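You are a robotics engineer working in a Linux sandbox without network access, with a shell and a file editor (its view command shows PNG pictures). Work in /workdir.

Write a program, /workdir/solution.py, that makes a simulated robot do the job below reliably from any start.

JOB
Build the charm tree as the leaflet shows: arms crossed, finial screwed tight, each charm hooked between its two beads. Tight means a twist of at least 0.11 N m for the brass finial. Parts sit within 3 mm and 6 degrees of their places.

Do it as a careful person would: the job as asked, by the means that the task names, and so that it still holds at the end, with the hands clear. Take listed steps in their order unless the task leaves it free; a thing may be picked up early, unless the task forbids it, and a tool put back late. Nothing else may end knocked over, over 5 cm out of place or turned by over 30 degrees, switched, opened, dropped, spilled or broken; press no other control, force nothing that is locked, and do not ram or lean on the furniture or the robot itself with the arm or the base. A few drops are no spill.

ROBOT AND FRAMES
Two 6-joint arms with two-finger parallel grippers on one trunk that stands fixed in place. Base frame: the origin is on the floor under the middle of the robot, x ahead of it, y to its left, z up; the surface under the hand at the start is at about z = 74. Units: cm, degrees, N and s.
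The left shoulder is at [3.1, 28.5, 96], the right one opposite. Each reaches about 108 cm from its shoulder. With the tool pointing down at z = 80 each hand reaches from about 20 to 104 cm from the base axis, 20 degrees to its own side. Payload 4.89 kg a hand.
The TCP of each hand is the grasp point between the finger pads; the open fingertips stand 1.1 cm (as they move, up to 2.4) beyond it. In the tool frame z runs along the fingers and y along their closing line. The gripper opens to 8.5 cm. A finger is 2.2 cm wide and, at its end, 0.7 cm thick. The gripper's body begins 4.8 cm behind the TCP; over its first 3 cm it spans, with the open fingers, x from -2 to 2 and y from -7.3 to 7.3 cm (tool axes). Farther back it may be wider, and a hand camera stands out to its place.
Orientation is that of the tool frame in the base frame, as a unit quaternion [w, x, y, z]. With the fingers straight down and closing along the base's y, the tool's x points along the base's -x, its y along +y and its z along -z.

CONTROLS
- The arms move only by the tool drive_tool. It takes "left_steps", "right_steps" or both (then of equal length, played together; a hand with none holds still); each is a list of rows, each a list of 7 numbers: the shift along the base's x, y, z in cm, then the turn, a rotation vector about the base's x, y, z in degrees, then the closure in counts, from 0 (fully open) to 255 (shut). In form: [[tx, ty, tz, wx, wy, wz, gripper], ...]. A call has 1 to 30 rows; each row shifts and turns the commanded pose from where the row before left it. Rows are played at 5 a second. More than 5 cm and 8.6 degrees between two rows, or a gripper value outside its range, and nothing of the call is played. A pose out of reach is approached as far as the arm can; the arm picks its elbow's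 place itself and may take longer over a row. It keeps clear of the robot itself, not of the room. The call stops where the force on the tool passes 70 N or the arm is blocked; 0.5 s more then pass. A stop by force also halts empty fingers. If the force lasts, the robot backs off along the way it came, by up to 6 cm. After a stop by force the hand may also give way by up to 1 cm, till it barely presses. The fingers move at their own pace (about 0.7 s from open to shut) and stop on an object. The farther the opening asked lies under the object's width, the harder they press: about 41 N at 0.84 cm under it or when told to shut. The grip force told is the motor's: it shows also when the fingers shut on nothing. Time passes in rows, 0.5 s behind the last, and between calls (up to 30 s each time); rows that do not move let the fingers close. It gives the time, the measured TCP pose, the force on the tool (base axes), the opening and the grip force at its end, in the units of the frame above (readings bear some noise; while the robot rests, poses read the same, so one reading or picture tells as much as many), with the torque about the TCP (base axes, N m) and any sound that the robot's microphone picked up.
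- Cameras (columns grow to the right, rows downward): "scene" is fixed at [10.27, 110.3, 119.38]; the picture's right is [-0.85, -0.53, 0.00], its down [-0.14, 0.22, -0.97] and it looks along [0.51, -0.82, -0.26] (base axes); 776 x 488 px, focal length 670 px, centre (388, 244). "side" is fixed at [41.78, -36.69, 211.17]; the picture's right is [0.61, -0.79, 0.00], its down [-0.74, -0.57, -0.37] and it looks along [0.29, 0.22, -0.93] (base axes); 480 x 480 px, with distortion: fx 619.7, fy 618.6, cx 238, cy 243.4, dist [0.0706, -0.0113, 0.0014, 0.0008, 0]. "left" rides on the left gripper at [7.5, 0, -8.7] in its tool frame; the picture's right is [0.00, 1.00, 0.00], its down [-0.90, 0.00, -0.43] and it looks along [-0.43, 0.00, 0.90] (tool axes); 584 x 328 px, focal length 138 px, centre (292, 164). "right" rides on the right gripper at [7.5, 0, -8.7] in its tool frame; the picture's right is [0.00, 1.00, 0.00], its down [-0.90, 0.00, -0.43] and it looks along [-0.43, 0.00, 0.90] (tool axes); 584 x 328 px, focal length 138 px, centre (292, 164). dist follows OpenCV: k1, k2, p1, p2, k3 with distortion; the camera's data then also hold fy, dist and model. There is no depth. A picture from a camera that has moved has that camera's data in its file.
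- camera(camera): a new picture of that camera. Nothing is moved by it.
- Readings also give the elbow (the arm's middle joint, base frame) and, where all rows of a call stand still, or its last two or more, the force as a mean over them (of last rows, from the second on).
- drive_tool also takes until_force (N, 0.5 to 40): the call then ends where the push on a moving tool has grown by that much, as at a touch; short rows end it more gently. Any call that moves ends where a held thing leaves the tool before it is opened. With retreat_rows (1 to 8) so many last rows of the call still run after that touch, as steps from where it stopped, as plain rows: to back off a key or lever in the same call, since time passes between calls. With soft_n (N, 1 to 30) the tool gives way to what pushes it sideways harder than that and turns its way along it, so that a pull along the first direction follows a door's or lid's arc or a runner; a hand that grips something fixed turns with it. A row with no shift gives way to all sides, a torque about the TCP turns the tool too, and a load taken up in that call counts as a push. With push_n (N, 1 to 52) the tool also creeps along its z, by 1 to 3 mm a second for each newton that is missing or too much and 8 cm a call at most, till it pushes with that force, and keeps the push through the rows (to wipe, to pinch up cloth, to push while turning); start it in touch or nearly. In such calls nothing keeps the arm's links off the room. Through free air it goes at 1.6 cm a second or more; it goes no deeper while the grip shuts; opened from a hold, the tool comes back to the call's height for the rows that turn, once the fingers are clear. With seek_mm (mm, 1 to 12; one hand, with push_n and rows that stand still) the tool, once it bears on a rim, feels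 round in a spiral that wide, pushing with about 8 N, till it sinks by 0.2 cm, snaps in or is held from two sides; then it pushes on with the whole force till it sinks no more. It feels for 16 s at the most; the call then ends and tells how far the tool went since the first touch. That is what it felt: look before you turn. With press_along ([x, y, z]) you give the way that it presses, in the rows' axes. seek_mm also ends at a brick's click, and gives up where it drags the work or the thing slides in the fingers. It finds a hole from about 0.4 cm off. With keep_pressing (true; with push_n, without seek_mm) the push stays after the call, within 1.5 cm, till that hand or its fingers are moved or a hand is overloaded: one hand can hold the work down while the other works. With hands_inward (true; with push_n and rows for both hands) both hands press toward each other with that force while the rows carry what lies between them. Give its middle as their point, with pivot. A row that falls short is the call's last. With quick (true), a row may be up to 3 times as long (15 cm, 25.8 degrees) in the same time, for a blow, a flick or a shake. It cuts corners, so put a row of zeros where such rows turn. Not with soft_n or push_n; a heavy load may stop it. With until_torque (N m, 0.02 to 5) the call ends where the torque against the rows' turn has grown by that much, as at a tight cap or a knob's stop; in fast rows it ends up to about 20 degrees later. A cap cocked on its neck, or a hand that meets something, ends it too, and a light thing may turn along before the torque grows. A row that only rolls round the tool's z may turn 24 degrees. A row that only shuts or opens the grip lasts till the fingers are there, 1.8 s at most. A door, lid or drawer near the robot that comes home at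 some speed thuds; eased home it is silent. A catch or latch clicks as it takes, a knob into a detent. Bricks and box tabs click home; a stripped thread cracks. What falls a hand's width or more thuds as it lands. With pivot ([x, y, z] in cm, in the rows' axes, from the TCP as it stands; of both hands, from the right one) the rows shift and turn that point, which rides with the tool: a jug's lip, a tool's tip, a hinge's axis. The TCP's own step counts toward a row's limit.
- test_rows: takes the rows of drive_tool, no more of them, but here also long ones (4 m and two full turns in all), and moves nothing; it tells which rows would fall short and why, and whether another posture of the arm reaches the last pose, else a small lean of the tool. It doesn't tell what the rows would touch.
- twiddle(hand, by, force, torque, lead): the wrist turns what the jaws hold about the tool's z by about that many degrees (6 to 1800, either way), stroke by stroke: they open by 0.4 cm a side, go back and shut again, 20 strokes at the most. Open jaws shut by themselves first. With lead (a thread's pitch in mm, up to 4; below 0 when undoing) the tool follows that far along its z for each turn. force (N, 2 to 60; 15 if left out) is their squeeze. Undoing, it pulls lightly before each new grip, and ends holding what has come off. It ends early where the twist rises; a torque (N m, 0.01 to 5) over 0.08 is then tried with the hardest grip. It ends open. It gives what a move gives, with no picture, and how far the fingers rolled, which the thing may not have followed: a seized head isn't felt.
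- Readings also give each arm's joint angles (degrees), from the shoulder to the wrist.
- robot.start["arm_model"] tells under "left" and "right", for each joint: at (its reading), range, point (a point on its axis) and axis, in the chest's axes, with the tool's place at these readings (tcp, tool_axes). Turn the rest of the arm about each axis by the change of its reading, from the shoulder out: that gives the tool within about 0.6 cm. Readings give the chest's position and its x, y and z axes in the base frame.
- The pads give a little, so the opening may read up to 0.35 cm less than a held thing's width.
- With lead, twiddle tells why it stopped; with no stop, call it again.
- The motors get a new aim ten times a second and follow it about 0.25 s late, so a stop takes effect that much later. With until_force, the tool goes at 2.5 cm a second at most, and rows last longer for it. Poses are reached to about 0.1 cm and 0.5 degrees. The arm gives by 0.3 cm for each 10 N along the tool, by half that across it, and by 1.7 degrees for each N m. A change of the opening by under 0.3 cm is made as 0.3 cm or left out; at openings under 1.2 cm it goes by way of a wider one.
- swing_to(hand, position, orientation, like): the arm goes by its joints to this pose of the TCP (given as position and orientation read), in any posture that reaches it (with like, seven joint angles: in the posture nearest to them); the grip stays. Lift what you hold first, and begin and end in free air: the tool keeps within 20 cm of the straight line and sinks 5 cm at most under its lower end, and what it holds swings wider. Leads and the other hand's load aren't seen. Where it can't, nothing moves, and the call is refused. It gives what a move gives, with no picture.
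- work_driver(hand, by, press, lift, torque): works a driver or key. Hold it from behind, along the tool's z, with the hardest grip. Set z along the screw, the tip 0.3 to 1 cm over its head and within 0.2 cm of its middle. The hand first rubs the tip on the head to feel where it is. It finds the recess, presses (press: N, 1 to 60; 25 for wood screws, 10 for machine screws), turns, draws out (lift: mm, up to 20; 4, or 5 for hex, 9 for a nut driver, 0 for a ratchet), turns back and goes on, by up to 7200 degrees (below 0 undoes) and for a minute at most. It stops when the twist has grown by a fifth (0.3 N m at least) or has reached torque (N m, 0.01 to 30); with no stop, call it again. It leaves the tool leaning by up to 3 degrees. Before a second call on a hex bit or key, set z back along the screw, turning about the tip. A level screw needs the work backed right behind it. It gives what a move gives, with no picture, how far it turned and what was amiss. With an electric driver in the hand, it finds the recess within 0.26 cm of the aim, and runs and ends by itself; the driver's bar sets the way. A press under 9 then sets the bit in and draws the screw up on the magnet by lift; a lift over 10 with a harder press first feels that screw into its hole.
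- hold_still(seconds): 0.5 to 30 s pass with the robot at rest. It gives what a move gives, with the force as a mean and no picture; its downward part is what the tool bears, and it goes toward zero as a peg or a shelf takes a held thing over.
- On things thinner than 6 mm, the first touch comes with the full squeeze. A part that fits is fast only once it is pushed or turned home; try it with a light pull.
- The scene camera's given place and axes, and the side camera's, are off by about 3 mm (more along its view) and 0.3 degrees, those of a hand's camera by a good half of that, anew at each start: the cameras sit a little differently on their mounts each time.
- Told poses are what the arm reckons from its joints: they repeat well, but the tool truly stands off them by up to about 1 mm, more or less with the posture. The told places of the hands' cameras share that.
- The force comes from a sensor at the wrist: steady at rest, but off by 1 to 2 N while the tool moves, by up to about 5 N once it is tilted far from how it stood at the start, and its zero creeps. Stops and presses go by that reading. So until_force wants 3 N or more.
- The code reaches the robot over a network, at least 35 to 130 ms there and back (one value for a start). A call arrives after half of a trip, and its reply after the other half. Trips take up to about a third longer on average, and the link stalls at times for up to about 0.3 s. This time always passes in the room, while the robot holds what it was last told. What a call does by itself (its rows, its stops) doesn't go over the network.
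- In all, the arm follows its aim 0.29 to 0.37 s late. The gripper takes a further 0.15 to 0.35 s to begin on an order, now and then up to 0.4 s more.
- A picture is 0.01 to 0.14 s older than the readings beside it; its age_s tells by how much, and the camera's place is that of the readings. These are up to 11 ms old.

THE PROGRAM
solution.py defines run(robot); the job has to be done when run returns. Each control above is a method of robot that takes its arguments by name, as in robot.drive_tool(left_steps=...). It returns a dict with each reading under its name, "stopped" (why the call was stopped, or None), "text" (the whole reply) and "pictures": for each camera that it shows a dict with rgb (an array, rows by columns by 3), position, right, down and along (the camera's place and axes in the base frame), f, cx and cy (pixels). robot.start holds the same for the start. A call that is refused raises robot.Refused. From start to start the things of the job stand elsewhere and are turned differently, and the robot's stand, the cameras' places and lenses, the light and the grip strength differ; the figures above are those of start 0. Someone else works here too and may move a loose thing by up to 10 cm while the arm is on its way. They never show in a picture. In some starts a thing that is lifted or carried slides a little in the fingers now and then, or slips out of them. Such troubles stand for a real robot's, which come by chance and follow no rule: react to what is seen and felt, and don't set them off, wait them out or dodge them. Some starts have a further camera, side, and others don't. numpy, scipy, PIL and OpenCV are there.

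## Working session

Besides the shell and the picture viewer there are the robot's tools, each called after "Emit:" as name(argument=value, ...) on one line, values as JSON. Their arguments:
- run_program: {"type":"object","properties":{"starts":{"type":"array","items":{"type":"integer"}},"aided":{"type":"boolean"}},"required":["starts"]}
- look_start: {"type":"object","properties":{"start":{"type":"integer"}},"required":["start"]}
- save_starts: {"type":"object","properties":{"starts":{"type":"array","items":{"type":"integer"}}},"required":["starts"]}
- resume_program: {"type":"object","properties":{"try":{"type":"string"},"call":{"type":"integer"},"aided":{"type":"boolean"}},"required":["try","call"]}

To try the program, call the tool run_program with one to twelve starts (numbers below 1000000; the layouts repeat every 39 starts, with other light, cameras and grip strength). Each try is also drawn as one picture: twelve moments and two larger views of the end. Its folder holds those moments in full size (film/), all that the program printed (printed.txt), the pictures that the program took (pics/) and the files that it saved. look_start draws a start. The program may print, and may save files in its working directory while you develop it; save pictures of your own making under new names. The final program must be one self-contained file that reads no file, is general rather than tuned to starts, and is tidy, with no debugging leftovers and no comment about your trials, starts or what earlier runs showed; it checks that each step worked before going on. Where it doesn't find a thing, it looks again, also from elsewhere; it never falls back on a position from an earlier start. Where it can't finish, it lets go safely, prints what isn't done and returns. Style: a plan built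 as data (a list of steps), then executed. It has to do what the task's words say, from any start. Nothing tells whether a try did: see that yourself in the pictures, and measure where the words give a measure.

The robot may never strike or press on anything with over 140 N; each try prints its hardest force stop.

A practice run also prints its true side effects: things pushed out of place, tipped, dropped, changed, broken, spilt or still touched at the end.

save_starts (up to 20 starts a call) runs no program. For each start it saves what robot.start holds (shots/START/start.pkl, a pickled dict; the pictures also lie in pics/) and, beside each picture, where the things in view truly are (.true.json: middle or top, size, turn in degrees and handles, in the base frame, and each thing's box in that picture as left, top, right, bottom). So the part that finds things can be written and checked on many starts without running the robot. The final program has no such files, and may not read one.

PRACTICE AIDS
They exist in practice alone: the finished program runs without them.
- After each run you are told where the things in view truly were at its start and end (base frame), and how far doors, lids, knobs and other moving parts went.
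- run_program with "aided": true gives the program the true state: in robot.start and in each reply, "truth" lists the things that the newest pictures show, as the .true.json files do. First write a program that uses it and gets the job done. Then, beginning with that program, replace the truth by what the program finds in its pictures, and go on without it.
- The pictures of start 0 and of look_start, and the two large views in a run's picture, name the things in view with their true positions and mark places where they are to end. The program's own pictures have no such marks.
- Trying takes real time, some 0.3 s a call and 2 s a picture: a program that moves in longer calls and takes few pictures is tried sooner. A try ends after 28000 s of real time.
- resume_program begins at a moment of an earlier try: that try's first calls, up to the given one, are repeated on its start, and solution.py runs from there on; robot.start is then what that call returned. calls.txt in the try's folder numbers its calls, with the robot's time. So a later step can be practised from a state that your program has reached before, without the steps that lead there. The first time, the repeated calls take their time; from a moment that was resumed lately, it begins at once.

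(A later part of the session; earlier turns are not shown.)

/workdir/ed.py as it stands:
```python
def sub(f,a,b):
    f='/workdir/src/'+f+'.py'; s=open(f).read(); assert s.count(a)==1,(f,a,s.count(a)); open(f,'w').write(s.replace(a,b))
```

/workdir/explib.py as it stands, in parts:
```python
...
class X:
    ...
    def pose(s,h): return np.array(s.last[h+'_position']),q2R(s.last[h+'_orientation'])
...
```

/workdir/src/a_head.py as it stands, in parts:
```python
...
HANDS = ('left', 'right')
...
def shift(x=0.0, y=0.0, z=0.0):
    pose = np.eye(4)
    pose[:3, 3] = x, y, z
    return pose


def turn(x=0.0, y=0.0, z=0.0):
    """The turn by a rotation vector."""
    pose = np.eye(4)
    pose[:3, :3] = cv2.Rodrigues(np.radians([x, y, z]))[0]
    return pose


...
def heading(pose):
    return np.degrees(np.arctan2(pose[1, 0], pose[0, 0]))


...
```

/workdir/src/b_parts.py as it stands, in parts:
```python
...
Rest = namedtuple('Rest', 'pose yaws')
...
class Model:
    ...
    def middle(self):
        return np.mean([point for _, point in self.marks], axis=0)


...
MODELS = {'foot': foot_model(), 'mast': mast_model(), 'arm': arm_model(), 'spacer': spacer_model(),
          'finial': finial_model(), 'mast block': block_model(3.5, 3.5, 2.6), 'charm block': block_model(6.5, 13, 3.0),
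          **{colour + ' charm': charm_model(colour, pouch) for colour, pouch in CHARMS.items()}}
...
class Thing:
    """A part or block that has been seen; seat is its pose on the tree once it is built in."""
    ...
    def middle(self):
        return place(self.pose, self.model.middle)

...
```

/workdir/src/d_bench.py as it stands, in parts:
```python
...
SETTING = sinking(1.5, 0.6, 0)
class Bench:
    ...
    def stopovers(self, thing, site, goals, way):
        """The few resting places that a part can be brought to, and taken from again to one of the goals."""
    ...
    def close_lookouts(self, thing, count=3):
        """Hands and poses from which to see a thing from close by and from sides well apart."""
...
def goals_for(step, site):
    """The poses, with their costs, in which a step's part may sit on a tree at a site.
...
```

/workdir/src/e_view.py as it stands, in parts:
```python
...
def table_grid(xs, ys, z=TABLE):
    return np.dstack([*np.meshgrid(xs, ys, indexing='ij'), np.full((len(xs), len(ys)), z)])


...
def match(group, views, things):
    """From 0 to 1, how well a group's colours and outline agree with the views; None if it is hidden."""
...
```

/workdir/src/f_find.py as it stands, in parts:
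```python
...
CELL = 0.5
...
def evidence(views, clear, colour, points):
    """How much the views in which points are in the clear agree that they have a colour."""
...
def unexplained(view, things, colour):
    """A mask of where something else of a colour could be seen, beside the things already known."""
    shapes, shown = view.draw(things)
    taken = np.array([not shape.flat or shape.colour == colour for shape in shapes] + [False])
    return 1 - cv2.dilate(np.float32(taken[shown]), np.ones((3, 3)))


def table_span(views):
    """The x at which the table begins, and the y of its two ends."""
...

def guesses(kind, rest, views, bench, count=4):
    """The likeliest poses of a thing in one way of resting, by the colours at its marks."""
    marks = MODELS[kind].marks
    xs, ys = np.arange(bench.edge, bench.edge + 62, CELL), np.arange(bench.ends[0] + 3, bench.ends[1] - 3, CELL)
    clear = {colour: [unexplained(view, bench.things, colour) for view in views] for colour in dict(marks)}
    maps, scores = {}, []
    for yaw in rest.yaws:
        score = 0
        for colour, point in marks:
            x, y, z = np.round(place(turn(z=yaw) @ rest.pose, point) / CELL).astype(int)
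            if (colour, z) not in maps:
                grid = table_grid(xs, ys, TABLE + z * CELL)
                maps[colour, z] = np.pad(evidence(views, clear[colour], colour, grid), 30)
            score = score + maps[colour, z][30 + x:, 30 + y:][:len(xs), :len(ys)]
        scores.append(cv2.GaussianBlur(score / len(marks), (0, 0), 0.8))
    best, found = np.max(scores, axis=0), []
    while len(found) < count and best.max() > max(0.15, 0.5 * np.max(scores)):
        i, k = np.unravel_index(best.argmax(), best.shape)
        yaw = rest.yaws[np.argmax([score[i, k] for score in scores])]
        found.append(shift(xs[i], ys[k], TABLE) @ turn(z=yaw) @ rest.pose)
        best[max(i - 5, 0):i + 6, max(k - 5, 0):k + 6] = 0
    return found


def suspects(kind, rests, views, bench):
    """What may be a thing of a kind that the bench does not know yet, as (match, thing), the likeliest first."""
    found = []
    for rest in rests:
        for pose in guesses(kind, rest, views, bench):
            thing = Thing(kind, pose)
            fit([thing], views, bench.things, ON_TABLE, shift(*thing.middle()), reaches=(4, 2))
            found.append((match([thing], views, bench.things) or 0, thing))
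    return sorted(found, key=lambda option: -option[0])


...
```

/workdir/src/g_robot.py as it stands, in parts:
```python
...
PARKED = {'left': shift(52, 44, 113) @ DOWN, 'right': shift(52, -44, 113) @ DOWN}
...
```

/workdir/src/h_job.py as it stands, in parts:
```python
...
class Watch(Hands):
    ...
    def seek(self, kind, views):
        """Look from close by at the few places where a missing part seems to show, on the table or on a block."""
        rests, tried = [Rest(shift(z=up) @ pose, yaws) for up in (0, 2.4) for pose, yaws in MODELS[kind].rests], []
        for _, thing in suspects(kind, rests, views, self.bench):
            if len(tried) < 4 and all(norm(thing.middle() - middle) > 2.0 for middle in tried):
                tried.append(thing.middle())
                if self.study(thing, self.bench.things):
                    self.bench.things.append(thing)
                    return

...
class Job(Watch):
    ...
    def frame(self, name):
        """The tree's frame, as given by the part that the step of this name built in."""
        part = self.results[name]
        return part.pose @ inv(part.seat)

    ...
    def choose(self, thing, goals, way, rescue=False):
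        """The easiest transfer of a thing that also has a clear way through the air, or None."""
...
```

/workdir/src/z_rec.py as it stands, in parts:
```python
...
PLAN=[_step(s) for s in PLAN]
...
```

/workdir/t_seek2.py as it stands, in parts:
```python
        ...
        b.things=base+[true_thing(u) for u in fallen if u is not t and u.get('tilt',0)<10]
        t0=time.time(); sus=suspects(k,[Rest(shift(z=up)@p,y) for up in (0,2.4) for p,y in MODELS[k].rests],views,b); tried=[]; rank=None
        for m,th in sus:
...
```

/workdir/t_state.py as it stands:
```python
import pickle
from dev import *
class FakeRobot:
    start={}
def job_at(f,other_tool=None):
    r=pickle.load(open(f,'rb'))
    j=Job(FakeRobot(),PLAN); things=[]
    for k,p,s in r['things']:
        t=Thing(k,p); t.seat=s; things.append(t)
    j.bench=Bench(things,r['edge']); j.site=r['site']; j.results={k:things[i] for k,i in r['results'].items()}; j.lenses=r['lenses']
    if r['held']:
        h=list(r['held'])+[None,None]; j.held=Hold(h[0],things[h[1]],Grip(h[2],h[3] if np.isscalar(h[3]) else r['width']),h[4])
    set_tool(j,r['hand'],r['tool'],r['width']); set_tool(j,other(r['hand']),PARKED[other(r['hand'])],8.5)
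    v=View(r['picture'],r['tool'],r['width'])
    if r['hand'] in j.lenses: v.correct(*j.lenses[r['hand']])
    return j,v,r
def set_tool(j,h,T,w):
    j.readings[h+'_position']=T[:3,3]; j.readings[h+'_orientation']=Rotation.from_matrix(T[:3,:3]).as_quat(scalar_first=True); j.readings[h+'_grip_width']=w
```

```bash
cd /workdir && cat > t_294b.py <<'E'
from t_state import *
import glob,time,sys
np.set_printoptions(precision=1,suppress=True,linewidth=200)
d='runs/030_start294'
js=[job_at(f'{d}/v{i:03d}.pkl') for i in range(107,119)]
views=[x[1] for x in js]
j=js[-1][0]; b=j.bench; b.ends=table_span(views[:6])[1]
k='arm'
true=Thing('arm',shift(80.7,10.7,75.6)@turn(z=90))
print('true match',match([true],views,b.things))
for ends in (b.ends,(-50,66)):
  b.ends=ends
  for up in (0,1.6,2.4):
    rest=Rest(shift(z=up),range(0,180,3))
    t0=time.time(); gs=guesses(k,rest,views,b,30)
    print(ends,up,len(gs),'%.1f'%(time.time()-t0),[(i,g[:3,3],round(heading(g))) for i,g in enumerate(gs) if norm(g[:2,3]-(80.7,10.7))<6])
    print('    ',[tuple(g[:2,3].round().astype(int).tolist()) for g in gs])
xs, ys = np.arange(40, 130, CELL), np.arange(-90, 90, CELL)
top = evidence(views, [unexplained(view, [], 'table') for view in views], 'table', table_grid(xs, ys))
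import cv2
cv2.imwrite('v/a294b.png',cv2.resize(np.uint8(np.clip(top,0,1)*255),None,fx=3,fy=3))
E
python3 t_294b.py; cat src/e_view.py
```

```text
true match 0.43323730221074513
[-51.   89.5] 0 30 0.3 []
     [(77, 78), (81, 72), (78, 72), (80, 78), (87, 72), (83, 78), (84, 72), (74, 78), (79, -8), (75, 72), (86, 78), (76, -8), (89, 78), (71, 78), (83, -6), (90, 72), (72, -10), (71, 72), (93, 72), (88, -5), (77, 80), (92, 78), (80, 81), (89, 80), (68, 78), (83, 81), (91, -5), (86, -18), (86, 81), (95, 78)]
[-51.   89.5] 1.6 30 0.3 [(9, array([80.8, 10.5, 75.6]), 90)]
     [(76, 74), (80, 74), (83, 74), (80, 70), (76, 72), (73, 74), (86, 74), (87, 70), (83, 70), (81, 10), (70, 74), (89, 75), (106, -30), (73, 76), (76, 68), (79, 78), (80, -6), (73, 70), (76, -8), (83, 78), (76, 78), (90, 70), (92, 75), (86, 78), (70, 70), (87, 68), (106, -26), (83, -6), (67, 74), (80, 68)]
[-51.   89.5] 2.4 30 0.3 [(14, array([80.2, 10.5, 76.4]), 90)]
     [(76, 74), (80, 74), (83, 74), (76, 71), (80, 71), (86, 74), (73, 72), (70, 72), (87, 71), (83, 71), (106, -30), (89, 74), (80, 68), (73, 76), (80, 10), (86, 68), (76, 68), (106, -26), (92, 74), (76, 77), (79, 77), (71, 70), (89, 68), (82, 77), (85, 77), (92, 68), (67, 74), (79, -6), (70, 76), (80, 84)]
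(-50, 66) 0 23 0.3 []
     [(79, -8), (76, -8), (83, -6), (72, -10), (88, -5), (91, -5), (86, -18), (81, -20), (83, -10), (86, -8), (75, -12), (89, -18), (108, -28), (92, -8), (69, -10), (108, -32), (78, -20), (107, -19), (79, -10), (89, -8), (93, -16), (108, -35), (74, -21)]
(-50, 66) 1.6 29 0.3 [(0, array([80.8, 10.5, 75.6]), 90), (8, array([80.2, 16. , 75.6]), 90), (10, array([80.8,  5. , 75.6]), 93)]
     [(81, 10), (106, -30), (80, -6), (76, -8), (106, -26), (83, -6), (73, -8), (89, -4), (80, 16), (107, -32), (81, 5), (105, -17), (86, -6), (124, 46), (81, -1), (83, -19), (124, 43), (108, -18), (124, 49), (70, -10), (92, -6), (89, -17), (76, -10), (83, -12), (87, -10), (86, -18), (105, -20), (73, -12), (79, -12)]
(-50, 66) 2.4 19 0.3 [(1, array([80.2, 10.5, 76.4]), 90), (6, array([80.2, 16. , 76.4]), 90), (13, array([80.8,  5. , 76.4]), 93)]
     [(106, -30), (80, 10), (106, -26), (79, -6), (76, -8), (83, -6), (80, 16), (124, 46), (105, -19), (88, -5), (124, 48), (73, -9), (124, 42), (81, 5), (109, -18), (107, -32), (91, -4), (80, 0), (124, 52)]


# ---------------------------------------------------------------------------------------------------
# Pictures, and the fitting of models to them
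# ---------------------------------------------------------------------------------------------------

Shape = namedtuple('Shape', 'thing colour flat corners pixels')
Edges = namedtuple('Edges', 'view points normals targets weights')

GAMMA = 2.2
SWELLING = 0.4

# A colour is a set of ramps over log(red / green), log(blue / green) and log(brightness), with the
# table's colour as white: (weights of the three, where the ramp is 0, where it is 1).
COLOURS = {
    'dark': [((0, 0, 1), -0.15, -0.7), ((1, 0, 0), 0.3, 0.15), ((1, 0, 0), -0.35, -0.2), ((0, 1, 0), -0.45, -0.2),
             ((0, 1, 0), 0.4, 0.25)],
    'red': [((1, 0.4, 0), 0.17, 0.45)],
    'green': [((1, 0, 0), -0.06, -0.22), ((0, 1, 0), 0.0, -0.12)],
    'blue': [((-1, 1, 0), 0.15, 0.35), ((0, 1, 0), 0.05, 0.2)],
    'yellow': [((1, 1, 0), -0.12, -0.4), ((1, 0, 0), -0.08, 0.04), ((0, 0, 1), -1.0, -0.6)],
    'gold': [((1.2, 1, 0), -0.02, -0.18), ((1, 0, 0), -0.08, 0.03), ((0, 0, 1), -1.5, -1.0)],
    'wood': [((0, 1, 0), -0.06, -0.2), ((1, 0, 0), 0.03, 0.1), ((1, 0, 0), 0.42, 0.3), ((1.2, 1, 0), -0.32, -0.18)],
    'table': [((1, 0, 0), 0.12, 0.06), ((0, 1, 0), -0.16, -0.08), ((0, 0, 1), -0.6, -0.35)],
}


def camera_pose(picture):
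    pose = np.eye(4)
    pose[:3] = np.c_[picture['right'], picture['down'], picture['along'], picture['position']]
    return pose


def sample(image, pixels):
    """An image's values at an array of pixels; 0 outside it."""
    grid = np.reshape(pixels, (-1, np.shape(pixels)[-2], 2)).astype(np.float32)
    return cv2.remap(image, grid, None, cv2.INTER_LINEAR).reshape(np.shape(pixels)[:-1] + image.shape[2:])


def table_grid(xs, ys, z=TABLE):
    return np.dstack([*np.meshgrid(xs, ys, indexing='ij'), np.full((len(xs), len(ys)), z)])


class View:
    """A hand camera's picture, with the tool's pose and opening when it was taken."""

    def __init__(self, picture, tool, width):
        self.picture, self.tool, self.width = picture, tool, width
        self.camera, self.size = camera_pose(picture), picture['rgb'].shape[:2]
        self.light = cv2.GaussianBlur(picture['rgb'].astype(np.float32) ** GAMMA, (3, 3), 0.5)
        self.rgb, self.maps = self.light ** (1 / GAMMA), {}

    def correct(self, white, offset):
        """Take out the camera's colour cast, and its offset (in the tool's axes) from its told place."""
        self.rgb, self.light, self.maps = self.rgb / np.float32(white), self.light / np.float32(white) ** GAMMA, {}
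        self.camera[:3, 3] += self.tool[:3, :3] @ offset
        return self

    def likeness(self, colour):
        """For each pixel, from 0 to 1, how much it looks like a colour."""
        if colour not in self.maps:
            logs = np.log(self.rgb + 0.03)
            features = np.dstack([logs[..., 0] - logs[..., 1], logs[..., 2] - logs[..., 1], logs.max(2)])
            ramps = [(features @ np.float32(weights) - zero) / (one - zero) for weights, zero, one in COLOURS[colour]]
            self.maps[colour] = np.clip(np.min(ramps, axis=0), 0, 1)
        return self.maps[colour]

    def project(self, points):
        """Pixels and depths of points in the base frame."""
        local = (points - self.camera[:3, 3]) @ self.camera[:3, :3]
        centre = self.picture['cx'] - 0.5, self.picture['cy'] - 0.5
        return self.picture['f'] * local[..., :2] / np.maximum(local[..., 2:], 0.3) + centre, local[..., 2]

    def outline(self, thing, solid, points):
        pixels, depths = self.project(points)
        if depths.min() < 0.5 or (pixels.max(0) < 0).any() or (pixels.min(0) > self.size[::-1]).any():
            return None
        hull = cv2.convexHull(pixels.astype(np.float32), returnPoints=False)[:, 0]
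        return Shape(thing, solid.colour, solid.flat, points[hull], pixels[hull])

    def near(self, group, things):
        """The group, and those other things that may overlap it in this picture."""
        def bounds(thing):
            balls = thing.balls()
            pixels, depths = self.project(balls[:, :3])
            radii = 3 + 2 * self.picture['f'] * balls[:, 3:] / np.maximum(depths[:, None], 2)
            return np.r_[(pixels - radii).min(0), -(pixels + radii).max(0)]

        own = np.min([bounds(thing) for thing in group], axis=0)
        return group + [thing for thing in things if thing not in group and (bounds(thing) + np.roll(own, 2) < 0).all()]

    def draw(self, things):
        """The outlines of all solids from back to front, and an image of which of them each pixel shows."""
        layers = []
        for thing in things:
            covers = np.vstack([cover.balls() for cover in things if cover is not thing] + [(0, 0, 0, 0)])
            for solid in thing.model.solids:
                points = place(thing.pose, solid.points)
                middle = points.mean(0)
                if solid.flat:
                    layers.append((0, points[:, 2].max(), thing, solid, points))
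                elif thing.kind != 'mast' or apart(np.array([(*middle, 0)]), covers) > 0:
                    between = abs((points - self.tool[:3, 3]) @ self.tool[:3, 1]).max() < self.width / 2 + 0.6
                    layers.append((3 if between else 1, -norm(middle - self.camera[:3, 3]), thing, solid, points))
        for index, limits in enumerate(gripper_boxes(self.width)[:5]):
            for side in (-1, 1):
                solid = box('dark', limits[0:2], side * limits[2:4], limits[4:6])
                layers.append((2 if index < 3 else 4, 0, None, solid, place(self.tool, solid.points)))
        shapes = [self.outline(*layer[2:]) for layer in sorted(layers, key=lambda layer: layer[:2])]
        shapes = [shape for shape in shapes if shape]
        shown = np.full(self.size, -1, np.int16)
        for index, shape in enumerate(shapes):
            cv2.fillConvexPoly(shown, np.round(shape.pixels * 16).astype(np.int32), index, shift=4)
        return shapes, shown

    def rim(self, shape):
        """Points along a shape's outline that lie in the picture, with their pixels and outward normals."""
        sides = np.roll(shape.pixels, -1, axis=0) - shape.pixels
        lengths = norm(sides, axis=1) + 1e-9
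        ends = np.cumsum(lengths)
        at = np.arange(0.5, ends[-1], 1.5)
        side = np.searchsorted(ends, at)
        share = 1 - (ends[side] - at) / lengths[side]
        points = shape.corners[side] + share[:, None] * (np.roll(shape.corners, -1, axis=0) - shape.corners)[side]
        normals = (sides / lengths[:, None])[side][:, ::-1] * (1, -1)
        pixels = self.project(points)[0]
        inside = ((pixels > 4) & (pixels < np.subtract(self.size[::-1], 5))).all(1)
        return points[inside], pixels[inside], normals[inside]

    def find_edges(self, colour, points, pixels, normals, reach):
        """Where, along each normal and within reach, the colour gives way to something else."""
        steps = np.arange(-reach - 1.5, reach + 1.6, 0.5)
        probes = pixels[:, None] + normals[:, None] * steps[:, None]
        light, like = sample(self.light, probes), sample(self.likeness(colour), probes)
        slope = norm(light[:, 2:] - light[:, :-2], axis=2)
        score = slope[:, 2:-2] / (0.12 + np.maximum(light[:, :-6], light[:, 6:]).max(2))
        score *= np.clip(like[:, :-6] - like[:, 6:], 0, 1) * np.exp(-0.5 * (steps[3:-3] / reach) ** 2)
        around = score.argmax(1)[:, None] + np.arange(5)
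        peak = np.take_along_axis(slope, around, 1)
        peak = np.maximum(peak - 0.6 * peak.max(1, keepdims=True), 0) + 1e-9
        found = (steps[1:-1][around] * peak).sum(1) / peak.sum(1)
        return Edges(self, points, normals, pixels + normals * found[:, None], np.minimum(score.max(1) / 0.08, 1))

    def edges(self, group, things, reach):
        """The edges found for the visible outlines of a group of things."""
        shapes, shown = self.draw(self.near(group, things))
        colours = np.array([shape.colour for shape in shapes] + ['table'])
        rims = {}
        for index, shape in enumerate(shapes):
            if shape.thing in group:
                points, pixels, normals = self.rim(shape)
                inner, outer = (shown[tuple(np.round(pixels + out * normals).astype(int).T[::-1])]
                                for out in (-0.7, 1.8))
                clear = (inner <= index) & (outer < index) & (colours[outer] != shape.colour)
                if clear.any():
                    rims.setdefault(shape.colour, []).append((points[clear], pixels[clear], normals[clear]))
        return [self.find_edges(colour, *map(np.vstack, zip(*parts)), reach) for colour, parts in rims.items()]

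    def filling(self, things):
        """For each thing, the number of pixels it should fill, and how many of them have its colour."""
        shapes, shown = self.draw(things)
        seen = shown >= 0
        counts = np.bincount(shown[seen], minlength=len(shapes))
        sums = {colour: np.bincount(shown[seen], self.likeness(colour)[seen], len(shapes))
                for colour in {shape.colour for shape in shapes}}
        totals = {thing: np.zeros(2) for thing in things}
        for index, shape in enumerate(shapes):
            if shape.thing:
                totals[shape.thing] += counts[index], sums[shape.colour][index]
        return totals


def misses(edges, pose=np.eye(4)):
    """By how many pixels the outline, moved by a pose, falls short of the edges found."""
    return ((edges.targets - edges.view.project(place(pose, edges.points))[0]) * edges.normals).sum(1)


def best_move(found, frame, spread, so_far, scale, focus=None):
    """The small move (shift and turn in a frame) that brings outlines onto their edges.

    spread is how far each of the six may be expected to go, so_far how far they have gone.
    Each colour may look up to about SWELLING pixels fatter or thinner than it is, which says nothing
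    of its distance. Edges near the focus, if there is one, count the most.
    """
    def moved(move):
        return frame @ stepped(np.eye(4), move) @ inv(frame)

    free = np.flatnonzero(spread)
    start = np.concatenate([misses(edges) for edges in found])
    slopes = np.array([start - np.concatenate([misses(edges, moved(unit * 0.01)) for edges in found])
                       for unit in np.eye(6)[free]]).T / 0.01
    weights = np.concatenate([edges.weights for edges in found])
    if focus is not None:
        weights = weights / (1 + (norm(np.vstack([edges.points for edges in found]) - focus, axis=1) / 7) ** 2)
    swelling = np.repeat(np.eye(len(found)), [len(edges.points) for edges in found], axis=0)
    slopes = np.c_[slopes, swelling]
    prior = 1 / np.square(np.r_[np.take(spread, free), np.full(len(found), SWELLING)])
    solution, gone = np.zeros(len(prior)), np.r_[so_far[free], np.zeros(len(found))]
    for _ in range(6):
        trusted = slopes.T * weights / (1 + ((start - slopes @ solution) / scale) ** 2)
        solution = np.linalg.solve(trusted @ slopes + np.diag(prior), trusted @ start - prior * gone)
    move = np.zeros(6)
    move[free] = solution[:len(free)]
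    return move, moved(move)


def fit(group, views, things, spread, frame=None, focus=None, reaches=(6, 3, 2, 1.5)):
    """Move a group of things as one until its outlines lie on the edges in the views."""
    frame = shift(*group[0].pose[:3, 3]) if frame is None else frame
    so_far = np.zeros(6)
    for reach in reaches:
        found = [edges for view in views for edges in view.edges(group, things, reach)]
        if not found:
            return
        move, pose = best_move(found, frame, spread, so_far, reach / 3, focus)
        so_far, frame = so_far + move, shift(*(place(pose, frame[:3, 3]) - frame[:3, 3])) @ frame
        for thing in group:
            thing.pose = pose @ thing.pose


def match(group, views, things):
    """From 0 to 1, how well a group's colours and outline agree with the views; None if it is hidden."""
    filled, outlined = np.zeros(2), np.zeros(2)
    for view in views:
        totals = view.filling(view.near(group, things))
        filled += sum(totals[thing] for thing in group)
        for edges in view.edges(group, things, 2):
            outlined += len(edges.points), (edges.weights * np.exp(-0.5 * (misses(edges) / 0.9) ** 2)).sum()
    if filled[0] < 15 or outlined[0] < 6:
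        return None
    return filled[1] / filled[0] * outlined[1] / outlined[0]


def table_white(views):
    """The table's colour in the raw pictures of one camera."""
    grid = table_grid(np.arange(70, 100), np.arange(-40, 41))
    colours = []
    for view in views:
        pixels = view.project(grid)[0]
        colours.append(sample(view.rgb, pixels)[sample(np.float32(view.draw([])[1] < 0), pixels) > 0.99])
    colours = np.vstack(colours)
    return np.median(colours[colours[:, 2] > np.percentile(colours[:, 2], 25)], axis=0)


def mount_offset(views):
    """How far a camera truly sits from its told place, by where it sees the tips of its own fingers."""
    offset = np.zeros(3)
    for reach in (6, 3, 2, 2):
        found = []
        for view, side in product(views, (-1, 1)):
            face, tip = side * view.width / 2, fingertip(view.width)
            pad = box('dark', 1.1, (face, face + side * 0.6), (tip - 3.6, tip))
            points, pixels, normals = view.rim(view.outline(None, pad, place(view.tool, pad.points - offset)))
            local = place(inv(view.tool), points) + offset
            bare = (local[:, 2] > tip - 0.6) | ((local[:, 0] < 0) & (local[:, 2] > tip - 3.0))
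            edges = view.find_edges('dark', points[bare], pixels[bare], normals[bare], reach)
            found.append(edges._replace(view=views[0], points=place(views[0].camera @ inv(view.camera), edges.points)))
        offset -= best_move(found, views[0].tool, (0.3, 0.3, 0.3, 0, 0, 0), np.r_[-offset, 0, 0, 0], reach / 3)[0][:3]
    return offset
```

View /workdir/v/a294.png

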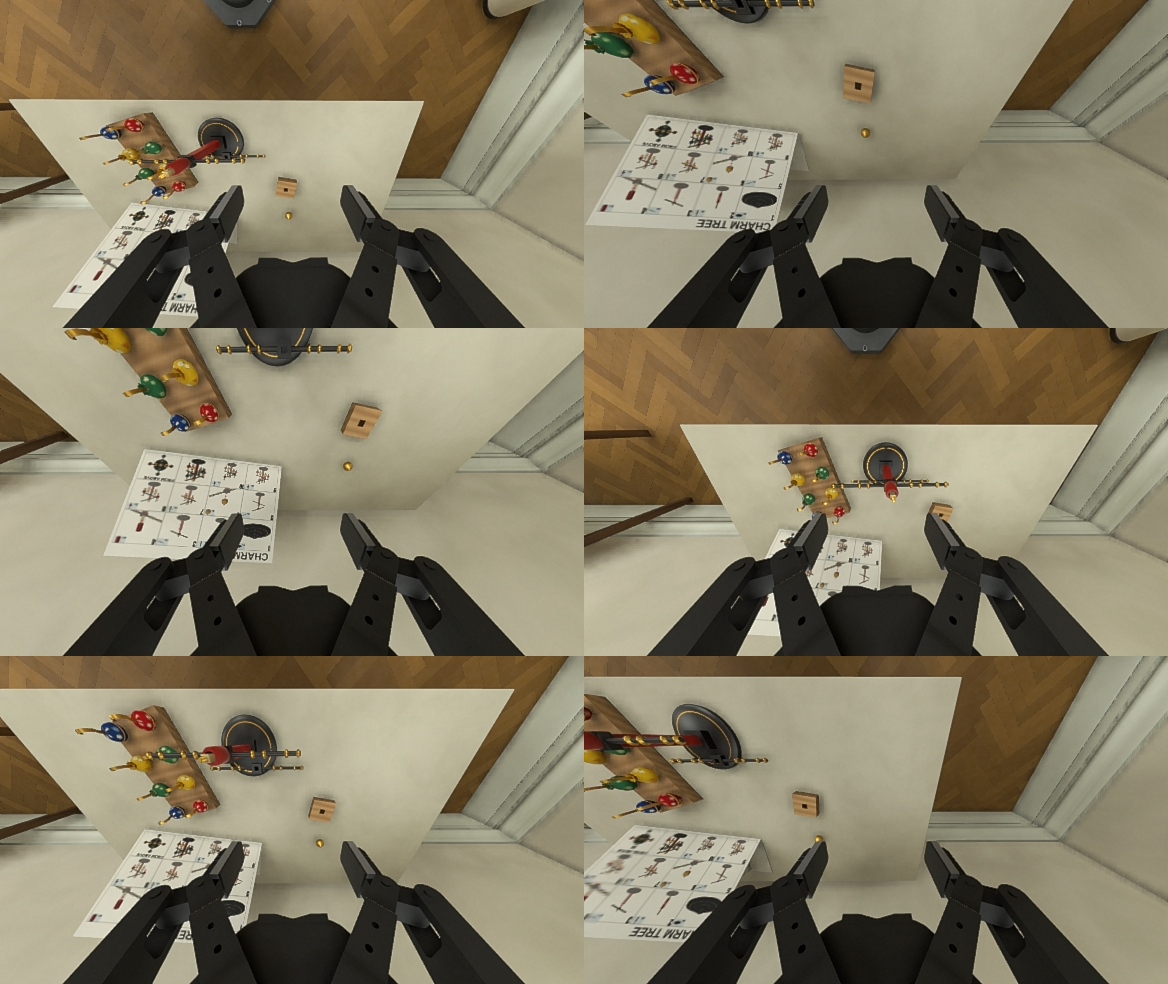

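```bash
cd /workdir && python3 - <<'E'
from ed import sub
sub('src/f_find.py','def guesses(kind, rest, views, bench, count=4):','def guesses(kind, rest, views, bench, count):')
sub('src/f_find.py','def suspects(kind, rests, views, bench):','def suspects(kind, rests, views, bench, count=4):')
sub('src/f_find.py','for pose in guesses(kind, rest, views, bench):','for pose in guesses(kind, rest, views, bench, count):')
sub('src/h_job.py','''on the table or on a block."""
        rests, tried = [Rest(shift(z=up) @ pose, yaws) for up in (0, 2.4) for pose, yaws in MODELS[kind].rests], []
        for _, thing in suspects(kind, rests, views, self.bench):
''','''on the table or on a thing."""
        rests = [Rest(shift(z=up) @ pose, yaws) for up in (0, 1.6, 2.8) for pose, yaws in MODELS[kind].rests]
        tried = []
        for _, thing in suspects(kind, rests, views, self.bench, count=16):
''')
E
cat > t_294c.py <<'E'
from t_state import *
import glob,time,sys
np.set_printoptions(precision=1,suppress=True,linewidth=200)
d='runs/030_start294'
js=[job_at(f'{d}/v{i:03d}.pkl') for i in range(107,119)]
views=[x[1] for x in js]
j=js[-1][0]; b=j.bench; b.ends=table_span(views[:6])[1]
k='arm'
t0=time.time()
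sus=suspects(k,[Rest(shift(z=up)@p,y) for up in (0,1.6,2.8) for p,y in MODELS[k].rests],views,b,16)
print('%.1fs'%(time.time()-t0))
for m,th in sus[:5]: print('  %.2f'%m,th.middle(),'%.0f'%heading(th.pose))
th=sus[0][1]; b.things.append(th)
for h in HANDS: set_tool(j,h,PARKED[h],8.5)
step=PLAN[4]; site=j.frame('mast'); goals=goals_for(step,site)
def show(t): return None if t is None else (t.hand,round(t.cost,1),t.grip.width,(th.pose@t.grip.pose)[:3,3],(th.pose@t.grip.pose)[:3,2])
print('direct',show(j.choose(th,goals,step.way)))
print('stopover',show(j.choose(th,b.stopovers(th,j.site,goals,step.way),SETTING,rescue=True)))
print('lookouts',len(b.close_lookouts(th)))
E
python3 t_294c.py
sed -i 's/for up in (0,2.4) for p,y in MODELS\[k\].rests\],views,b)/for up in (0,1.6,2.8) for p,y in MODELS[k].rests],views,b,16)/' t_seek2.py; nproc; (timeout 560 python3 t_seek2.py > /tmp/seek2.txt; cat /tmp/seek2.txt)
```

```text
2Traceback (most recent call last):
  File "<stdin>", line 2, in <module>
  File "/workdir/ed.py", line 2, in sub
    f='/workdir/src/'+f+'.py'; s=open(f).read(); assert s.count(a)==1,(f,a,s.count(a)); open(f,'w').write(s.replace(a,b))
                                 ~~~~^^^
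FileNotFoundError: [Errno 2] No such file or directory: '/workdir/src/src/f_find.py.py'
Traceback (most recent call last):
  File "/workdir/t_294c.py", line 10, in <module>
    sus=suspects(k,[Rest(shift(z=up)@p,y) for up in (0,1.6,2.8) for p,y in MODELS[k].rests],views,b,16)
TypeError: suspects() takes 4 positional arguments but 5 were given
Traceback (most recent call last):
  File "/workdir/t_seek2.py", line 24, in <module>
    t0=time.time(); sus=suspects(k,[Rest(shift(z=up)@p,y) for up in (0,1.6,2.8) for p,y in MODELS[k].rests],views,b,16); tried=[]; rank=None
                        ~~~~~~~~^^^^^^^^^^^^^^^^^^^^^^^^^^^^^^^^^^^^^^^^^^^^^^^^^^^^^^^^^^^^^^^^^^^^^^^^^^^^^^^^^^^^^^^
TypeError: suspects() takes 4 positional arguments but 5 were given
```

```bash
cd /workdir && cp -r src keep/src_030 && python3 - <<'E'
from ed import sub
sub('f_find','def guesses(kind, rest, views, bench, count=4):','def guesses(kind, rest, views, bench, count):')
sub('f_find','def suspects(kind, rests, views, bench):','def suspects(kind, rests, views, bench, count=4):')
sub('f_find','for pose in guesses(kind, rest, views, bench):','for pose in guesses(kind, rest, views, bench, count):')
sub('h_job','''on the table or on a block."""
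        rests, tried = [Rest(shift(z=up) @ pose, yaws) for up in (0, 2.4) for pose, yaws in MODELS[kind].rests], []
        for _, thing in suspects(kind, rests, views, self.bench):
''','''on the table or on a thing."""
        rests = [Rest(shift(z=up) @ pose, yaws) for up in (0, 1.6, 2.8) for pose, yaws in MODELS[kind].rests]
        tried = []
        for _, thing in suspects(kind, rests, views, self.bench, count=16):
''')
E
python3 t_294c.py
(timeout 540 python3 t_seek2.py > /tmp/seek2.txt; cat /tmp/seek2.txt)
```

```text
11.7s
  0.45 [80.7 10.6 76.3] 90
  0.09 [79.  -7.2 74.7] 15
  0.07 [83.1 -6.2 74.7] 15
  0.06 [76.2 -8.1 74.7] 15
  0.03 [105.1 -26.7  77.5] 95
direct None
stopover ('left', np.float64(12.4), 0.8, array([81.5, 19.7, 77.8]), array([-0.5, -0.4, -0.8]))
lookouts 3
014_start12 mast         [88.9 14.1 75. ] tilt 90 rank (1, np.float64(0.1), np.float64(0.6)) of 38 11.0s
014_start12 spacer       [82.9 18.1 76. ] tilt 0 rank (1, np.float64(0.1), np.float64(0.67)) of 14 5.7s
014_start12 yellow charm [83.1 -9.7 79.9] tilt 1 rank (1, np.float64(0.2), np.float64(0.33)) of 25 10.6s
014_start12 yellow charm [ 78.4 -25.2  76. ] tilt 108 rank (2, 0, np.float64(0.11)) of 50 18.9s
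014_start12 red charm    [69.3 -2.8 79.5] tilt 0 rank (1, np.float64(0.2), np.float64(0.37)) of 24 12.7s
014_start12 red charm    [90.  -9.2 79.9] tilt 0 rank (1, np.float64(0.2), np.float64(0.29)) of 21 11.5s
014_start12 green charm  [ 83.6 -17.6  79.9] tilt 0 rank (1, np.float64(0.2), np.float64(0.32)) of 9 6.6s
014_start12 green charm  [ 76.  -10.1  79.9] tilt 0 rank (1, np.float64(0.2), np.float64(0.35)) of 7 6.1s
014_start12 blue charm   [ 71.8 -16.7  82.5] tilt 0 rank (1, np.float64(0.2), np.float64(0.22)) of 6 5.6s
014_start12 blue charm   [80.  -6.6 78.4] tilt 61 rank (1, 0, np.float64(0.14)) of 6 6.4s
014_start12 finial       [61.3 16.3 75.1] tilt 128 rank (1, np.float64(0.6), np.float64(0.68)) of 42 13.8s
014_start13 mast         [102.3  14.6  85.8] tilt 0 rank (1, np.float64(0.1), np.float64(0.61)) of 35 12.0s
014_start13 spacer       [97.9 22.6 75.2] tilt 90 rank (1, np.float64(0.2), np.float64(0.69)) of 6 3.0s
014_start13 yellow charm [ 88.  -21.5  79.5] tilt 0 rank (1, np.float64(0.4), np.float64(0.42)) of 16 11.7s
014_start13 yellow charm [ 78.3 -29.9  78.7] tilt 104 rank (1, np.float64(0.1), np.float64(0.17)) of 8 6.6s
014_start13 red charm    [ 77.9 -12.4  79.5] tilt 0 rank (1, np.float64(0.4), np.float64(0.38)) of 8 5.7s
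014_start13 red charm    [88.3 -4.6 81.1] tilt 0 rank (1, np.float64(0.4), np.float64(0.28)) of 8 5.0s
014_start13 green charm  [ 90.4 -33.2  79.9] tilt 0 rank (1, np.float64(0.3), np.float64(0.22)) of 7 5.6s
014_start13 green charm  [ 82.8 -25.8  79.9] tilt 0 rank (1, np.float64(0.2), np.float64(0.25)) of 6 5.3s
014_start13 blue charm   [68.7  3.1 75.8] tilt 99 rank (1, 0, np.float64(0.08)) of 2 2.6s
014_start13 blue charm   [ 96.9 -29.9  82.5] tilt 0 rank (1, np.float64(0.3), np.float64(0.17)) of 8 6.5s
014_start13 finial       [91.2 17.4 75.7] tilt 0 rank (1, np.float64(0.2), np.float64(0.64)) of 31 11.2s
014_start16 mast         [85.5 18.7 85.8] tilt 0 rank (1, np.float64(0.2), np.float64(0.52)) of 37 14.4s
014_start16 spacer       [91.2 34.6 76. ] tilt 0 rank (1, np.float64(0.1), np.float64(0.5)) of 2 1.6s
014_start16 yellow charm [78.3 -1.1 79.5] tilt 0 rank (1, np.float64(0.2), np.float64(0.34)) of 30 11.3s
014_start16 yellow charm [ 74.8 -26.5  82.5] tilt 0 rank (1, np.float64(0.2), np.float64(0.3)) of 23 8.7s
014_start16 red charm    [ 65.6 -20.   79.9] tilt 0 rank (1, np.float64(0.1), np.float64(0.27)) of 6 5.2s
014_start16 red charm    [ 85.6 -16.4  82.5] tilt 0 rank (1, np.float64(0.2), np.float64(0.36)) of 9 6.9s
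014_start16 green charm  [ 80.  -27.1  79.9] tilt 0 rank (1, np.float64(0.2), np.float64(0.28)) of 6 5.8s
014_start16 green charm  [ 72.5 -19.6  79.9] tilt 0 rank (1, np.float64(0.2), np.float64(0.28)) of 7 6.5s
014_start16 blue charm   [ 69.7 -12.   79.5] tilt 0 rank (1, np.float64(0.4), np.float64(0.29)) of 8 6.1s
014_start16 blue charm   [ 81.2 -14.3  79.5] tilt 0 rank (1, np.float64(0.4), np.float64(0.26)) of 6 5.9s
014_start16 finial       [81.3 31.  75.7] tilt 0 rank (1, np.float64(0.1), np.float64(0.52)) of 44 14.8s
014_start2 mast         [67.6  2.6 75.7] tilt 97 rank (1, np.float64(0.7), np.float64(0.39)) of 42 13.0s
014_start2 spacer       [87.2 18.1 76. ] tilt 0 rank (1, np.float64(0.1), np.float64(0.57)) of 9 4.0s
014_start2 yellow charm [76.5  5.  79.5] tilt 0 rank (1, np.float64(0.2), np.float64(0.36)) of 28 10.2s
014_start2 yellow charm [ 73.5 -21.2  82.5] tilt 0 rank (1, np.float64(0.2), np.float64(0.29)) of 11 7.8s
014_start2 red charm    [ 66.  -15.1  82.5] tilt 0 rank (1, np.float64(0.2), np.float64(0.31)) of 12 8.7s
014_start2 red charm    [ 86.4 -18.   79.9] tilt 8 rank (1, np.float64(0.2), np.float64(0.28)) of 25 12.7s
014_start2 green charm  [ 78.2 -25.6  79.9] tilt 0 rank (1, np.float64(0.1), np.float64(0.31)) of 7 5.7s
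014_start2 green charm  [ 72.7 -15.5  82.5] tilt 0 rank (1, np.float64(0.1), np.float64(0.34)) of 7 6.3s
014_start2 blue charm   [ 64.3 -24.5  79.9] tilt 0 rank (1, np.float64(0.3), np.float64(0.14)) of 7 4.9s
014_start2 blue charm   [ 90.2 -11.5  75.9] tilt 82 rank (1, 0, np.float64(0.1)) of 4 4.3s
014_start2 finial       [74.   7.4 75.1] tilt 128 rank (1, np.float64(0.9), np.float64(0.61)) of 46 15.1s
014_start6 mast         [ 61.1 -14.3  75. ] tilt 90 rank (1, np.float64(0.1), np.float64(0.48)) of 59 16.2s
014_start6 spacer       [89.4  8.6 75.2] tilt 90 rank (1, np.float64(0.1), np.float64(0.65)) of 15 5.8s
014_start6 yellow charm [73.2  4.7 76.4] tilt 70 rank (1, np.float64(0.2), np.float64(0.14)) of 48 16.0s
014_start6 yellow charm [ 74.2 -15.6  82.5] tilt 0 rank (1, np.float64(0.2), np.float64(0.34)) of 10 5.8s
014_start6 red charm    [70.4 -4.7 79.5] tilt 0 rank (1, np.float64(0.1), np.float64(0.39)) of 31 11.9s
014_start6 red charm    [81.8  5.1 76.1] tilt 76 rank (1, 0, np.float64(0.23)) of 39 23.2s
014_start6 green charm  [80.8 -0.9 76.6] tilt 68 rank (1, np.float64(0.4), np.float64(0.22)) of 6 6.2s
014_start6 green charm  [75.4 -8.6 79.9] tilt 0 rank (1, np.float64(0.4), np.float64(0.31)) of 15 10.3s
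014_start6 blue charm   [72.8 -0.9 75.9] tilt 90 rank (1, 0, np.float64(0.05)) of 3 3.0s
014_start6 blue charm   [85.8  3.1 79.5] tilt 0 rank (1, np.float64(0.1), np.float64(0.21)) of 7 5.1s
014_start6 finial       [82.1 19.2 75.7] tilt 0 rank (1, np.float64(0.3), np.float64(0.56)) of 31 11.6s
014_start7 mast         [68.4 18.1 75. ] tilt 90 rank (1, np.float64(0.1), np.float64(0.66)) of 42 13.6s
014_start7 spacer       [82.6 44.3 76. ] tilt 0 rank (1, np.float64(0.1), np.float64(0.72)) of 11 6.3s
014_start7 yellow charm [83.5 -9.1 82.5] tilt 0 rank (1, np.float64(0.2), np.float64(0.45)) of 11 8.6s
014_start7 yellow charm [ 76.4 -17.5  79.9] tilt 0 rank (1, np.float64(0.1), np.float64(0.38)) of 21 8.1s
014_start7 red charm    [73.4 -5.4 79.5] tilt 0 rank (1, np.float64(0.1), np.float64(0.4)) of 25 14.9s
```

```bash
cd /workdir && cat src/z_fault.py
```

```text
# dev only: open the fingers part-way through some carries, so that the recovery is exercised
_F = dict(rng=None, armed=None, plan=None, count=Counter())
_FAULT_KINDS = ['foot', 'mast', 'arm', 'spacer', 'finial', 'yellow charm', 'red charm', 'green charm', 'blue charm']
_FAULT_N = 3
_take0 = Job.take
def _take(self, transfer):
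    if _F['rng'] is None:
        _F['rng'] = rng = np.random.default_rng(int(self.robot.start['pictures']['left']['rgb'].astype(np.int64).sum()) % 2 ** 31)
        kinds = ['finial', 'spacer', rng.choice(['arm', 'arm', 'arm', 'yellow charm', 'red charm', 'green charm', 'blue charm'])]
        _F['plan'] = {(str(k), int(rng.integers(STOCK[str(k)]))): ('lift' if rng.random() < 0.05 else 'travel', rng.uniform(0.1, 1)) for k in kinds}
        _L(self, 'FAULT PLAN', _F['plan'])
    kind = transfer.thing.kind
    _F['armed'] = _F['plan'].pop((kind, _F['count'][kind]), None)
    _F['count'][kind] += 1
    return _take0(self, transfer)
Job.take = _take
_play0 = Hands.play
def _play(self, hand, poses, pause=1, **guard):
    if _F['armed'] and self.holds(hand) and len(poses) > 1:
        where = 'travel' if _sys._getframe(1).f_code.co_name == 'travel_to' else 'lift' if _sys._getframe(2).f_code.co_name == 'take' else None
        if where == _F['armed'][0]:
            k = max(1, int(len(poses) * _F['armed'][1])); _F['armed'] = None
            _play0(self, hand, poses[:k], pause=0)
            _L(self, 'DROP', self.held.thing.kind, where, k, len(poses), _r(self.held.thing.middle(), 1))
            count = int((WIDE_OPEN - self.held.grip.width - 1.2) / WIDTH_PER_COUNT)
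            self.robot.drive_tool(**{hand + '_steps': [[0.0] * 6 + [count]] * 8})
            self.note(self.robot.drive_tool(**{hand + '_steps': [[0.0] * 6 + [SHUT]] * 5}))
            raise Setback(f'the {self.held.thing.kind} has slipped out')
    return _play0(self, hand, poses, pause, **guard)
Hands.play = _play
```

```bash
cd /workdir && cat src/d_bench.py | sed -n 60,270p
```

```text
        return [thing for thing in self.things if thing.kind == kind]

    def loose(self, kind):
        return [thing for thing in self.all(kind) if thing.seat is None]

    def tree(self):
        return [thing for thing in self.things if thing.seat is not None]

    def missing(self):
        """The kind of each thing that should be there and is not."""
        return [kind for kind, count in STOCK.items() for _ in range(count - len(self.all(kind)))]

    def balls(self, without=()):
        return np.vstack([thing.balls() for thing in self.things if thing not in without] + [(0, 0, 0, 0)])

    def taking(self, hand, thing, grip):
        """The strain of reaching for a thing and lifting it."""
        pose = gripping(thing, grip)
        return strain(hand, way_in(pose) + [shift(z=LIFT) @ pose], grip.width + OPEN_TO_TAKE, self.balls(), self.edge)

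    def leaving(self, hand, thing, grip, goal, way, leeway):
        """The strain of bringing a thing along a way to a goal, letting go and backing off."""
        course = [on_way(goal, offset) for offset in way]
        poses, others = [pose @ grip.pose for pose in course], self.balls([thing])
        cost = strain(hand, poses[:-1], grip.width, others, self.edge, leeway)
        if cost < np.inf:
            cost = max(cost, strain(hand, way_in(poses[-1]), grip.width + OPEN_TO_LEAVE,
                                    np.vstack([others, thing.balls(course[-1])]), self.edge, leeway))
            loose = self.balls([thing] + self.tree())
            if min(apart(thing.balls(pose), loose) for pose in course) < 0.4:
                return np.inf
        return cost

    def transfers(self, thing, goals, way, rescue=False, held=None):
        """The ways to bring a thing to one of the goals, given as (pose, cost); the easiest first.

        Each is judged by its joint travel first, and more closely only once it heads the queue. A part
        that is held already may use up a little of the margin kept round the gripper.
        """
        grips = [held.grip] if held else [*thing.model.grips, *(thing.rescues() if rescue else [])]
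        arrivals = np.array([on_way(goal, way[0]) for goal, _ in goals])
        queue, taking = [], {}
        for hand, grip in product([held.hand] if held else HANDS, grips if goals else []):
            start = ARMS[hand].joints(gripping(thing, grip), 12 if held else 0)
            if not np.isnan(start).any():
                ends = ARMS[hand].joints(arrivals @ grip.pose)
                costs = (norm((ends - start) * JOINT_TRAVEL, axis=1) + 0.15 * abs(ends[:, 5])) / 100 + grip.cost
                for k in np.flatnonzero(np.isfinite(costs)):
                    queue.append((costs[k] + goals[k][1], len(queue), bool(held), hand, thing, grip, goals[k][0]))
        heapq.heapify(queue)
        while queue:
            cost, number, stage, *choice = heapq.heappop(queue)
            key = choice[0], id(choice[2])
            if stage == 2:
                yield Transfer(cost, *choice)
                continue
            if stage == 0 and key not in taking:
                taking[key] = self.taking(*choice[:3])
            cost += self.leaving(*choice, way, HELD_LEEWAY if held else 0) if stage else taking[key]
            if cost < np.inf:
                heapq.heappush(queue, (cost, number, stage + 1, *choice))

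    def lined_up(self, steps, site):
        """The loose parts for the first of the steps, in the order that suits the later steps of its kind too."""
        def effort(thing, step):
            transfers = self.transfers(thing, goals_for(step, site), step.way)
            return next((transfer.cost for transfer in transfers), NO_WAY)

        things, alike = self.loose(steps[0].kind), [step for step in steps if step.kind == steps[0].kind]
        if len(things) < 2:
            return things
        return min(permutations(things), key=lambda order: sum(map(effort, order, alike)))

    def free_spots(self, radius, without, liking, count, keep_off=np.zeros((0, 4))):
        """Up to count well-spread (cost, x, y) with room for a disc, the best liked first."""
        others = np.vstack([self.balls(without), keep_off])
        spots, chosen = [], []
        for x, y in product(np.arange(self.edge + radius + 2, self.edge + 33, 1.5), np.arange(-48, 48, 1.5)):
            room = (norm(others[:, :2] - (x, y), axis=1) - others[:, 3]).min() - radius
            if room > 1.0:
                spots.append((liking(x, y) + 2 * max(0, 1 - room / 5), x, y))
        for cost, x, y in sorted(spots):
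            if len(chosen) < count and all(np.hypot(x - u, y - v) > 4 for _, u, v in chosen):
                chosen.append((cost, x, y))
        return chosen

    def in_the_way(self, site):
        """The small loose parts that stand on a site for the tree, or too close to it."""
        return [thing for thing in self.loose('spacer') + self.loose('finial') if gap(thing.pose, site) < 10.5]

    def neighbours(self, thing):
        """The loose parts that may keep the fingers from a thing, the nearest first."""
        gaps = {each: apart(each.balls(), thing.balls()) for each in self.things
                if each is not thing and each.seat is None and each.kind not in BULKY}
        return sorted((each for each in gaps if gaps[each] < 4), key=gaps.get)

    def resting_places(self, thing, site):
        """Goals on the bare table for a part, to either side of the tree's site.

        As a last resort, one that has fallen is only moved to open ground, and stays the way up that it is.
        """
        stands = [(stand, 0.3 * rank) for rank, stand in enumerate(thing.model.stands)]
        if lean(thing.pose) > 30:
            attitude = shift(*-thing.middle()) @ thing.pose
            balls = thing.balls(attitude)
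            stands.append((shift(z=(balls[:, 3] - balls[:, 2]).max()) @ attitude, 8))
        keep_off = np.array([(*site[:3, 3], 13.0)])
        others, goals = np.vstack([self.balls([thing]), keep_off]), []
        spots = [spot for side in (-22, 22) for spot in self.free_spots(
            4, [thing], lambda x, y: np.hypot(max(x - 68, 0), 0.5 * (y - side)) / 10, 4, keep_off)]
        for (cost, x, y), yaw, (stand, penalty) in product(set(spots), range(0, 360, 30), stands):
            goal = shift(x, y, TABLE) @ turn(z=yaw) @ stand
            balls = thing.balls(goal)
            if apart(balls, others) > 1.5 and balls[:, 0].min() > self.edge + 2:
                goals.append((goal, cost + penalty))
        return goals

    def stopovers(self, thing, site, goals, way):
        """The few resting places that a part can be brought to, and taken from again to one of the goals."""
        good, tried = [], []
        for transfer in self.transfers(thing, self.resting_places(thing, site), SETTING, rescue=True):
            if len(good) == 6 or len(tried) == 60:
                break
            if not any(transfer.goal is goal for goal, _ in tried):
                tried.append((transfer.goal, 0))
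                rested = Thing(thing.kind, transfer.goal)
                rested.settle(np.inf)
                bench = Bench([rested if each is thing else each for each in self.things], self.edge)
                good += [(transfer.goal, onward.cost) for onward in islice(bench.transfers(rested, goals, way), 1)]
        return good or tried[:6]

    def rehearse(self, steps, site, limit):
        """What all the steps would cost with the tree at a site; infinite from the limit on."""
        bench = Bench([Thing(thing.kind, thing.pose) for thing in self.things], self.edge, self.ends)

        def move(thing, goals, way, seat=None):
            for transfer in bench.transfers(thing, goals, way):
                thing.pose, thing.seat = transfer.goal, seat
                return transfer.cost
            return NO_WAY

        from_above = way_in(shift(*site[:2, 3], TABLE + TREE_HEIGHT) @ DOWN)
        total = 0 if any(ARMS[hand].reaches(from_above) for hand in HANDS) else NO_WAY
        total += sum(2 + move(thing, bench.resting_places(thing, site), SETTING) for thing in bench.in_the_way(site))
        for k, step in enumerate(steps):
            if step.kind:
                for thing in bench.lined_up(steps[k:], site)[:1]:
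                    total += move(thing, goals_for(step, site), step.way, step.seat)
            elif step.seat is not None:
                for thing in bench.all(step.on):
                    thing.pose = site @ step.seat
            if total >= limit:
                return np.inf
        return total

    def choose_site(self, steps):
        """Where, and how turned, the foot should stand: well in from the table's edge, with reach to spare."""
        foot, inward = self.all('foot')[0], min(self.edge + 16, 76)

        def liking(x, y):
            here = shift(x, y, TABLE)
            return np.hypot(x - inward, 0.7 * y) / 4 + 2 * len(self.in_the_way(here)) + gap(here, foot.pose) / 30

        best, best_cost = None, 150
        small = self.loose('spacer') + self.loose('finial')
        for rank, (_, x, y) in enumerate(self.free_spots(7.2, [foot] + small, liking, 14)):
            for yaw in (-45, -90, 135, 90, 45, 0) if rank < 5 or best_cost > 45 else ():
                site = shift(x, y, TABLE) @ turn(z=yaw)
                crowding = 3 * max(0, 1 - apart(foot.balls(site), self.balls([foot] + self.in_the_way(site))) / 5)
                cost = crowding + max((inward - x) / 3, x - inward - 2, 0)
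                rehearsal = self.rehearse(steps, site, best_cost - cost)
                if rehearsal < np.inf:
                    rehearsal = (rehearsal + self.rehearse(steps, shift(x=1) @ site, 150)) / 2
                cost += rehearsal
                if cost < best_cost:
                    best, best_cost = site, cost
        return best

    def close_lookouts(self, thing, count=3):
        """Hands and poses from which to see a thing from close by and from sides well apart."""
        point, others = thing.middle(), self.balls([thing])
        obstacles = np.vstack([others, thing.balls() + (0, 0, 0, 1.5), (*point, 6.5 if 'charm' in thing.kind else 3.5)])
        options, chosen = [], []
        for hand, yaw, tilt, back in product(HANDS, range(0, 360, 24), (-25, 0, 25, 50, 70), (6, 10, 15, 21)):
            pose = shift(*point) @ turn(z=yaw) @ turn(y=-tilt) @ DOWN @ shift(z=-back)
            sight = place(pose, CAMERA) - point
            sight /= norm(sight)
            cost = strain(hand, [pose], WIDE_OPEN, obstacles, self.edge) + back / 5
            if cost < np.inf:
                hidden = apart(chain(point + 3 * sight, point + 14 * sight, 0.8), others) < 0
                options.append((cost + 4 * hidden + 4 * max(0, 0.55 - sight[2]), hand, pose, sight))
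        while options and len(chosen) < count:
            chosen.append(min(options, key=lambda option: option[0] + sum(
                0.5 * (option[1] != hand) + max(0, 55 - angle(option[3], sight)) / 8 for _, hand, _, sight in chosen)))
        return [(hand, pose) for _, hand, pose, _ in chosen]


def goals_for(step, site):
    """The poses, with their costs, in which a step's part may sit on a tree at a site.

    A hook faces as in the leaflet, and the other way only where that is out of reach.
    """
    if step.kind.endswith('charm'):
        return [(site @ step.seat, 0), (site @ step.seat @ turn(z=180), FLIPPED)]
    return [(site @ step.seat @ turn(z=yaw), 0) for yaw in MODELS[step.kind].turns]
```

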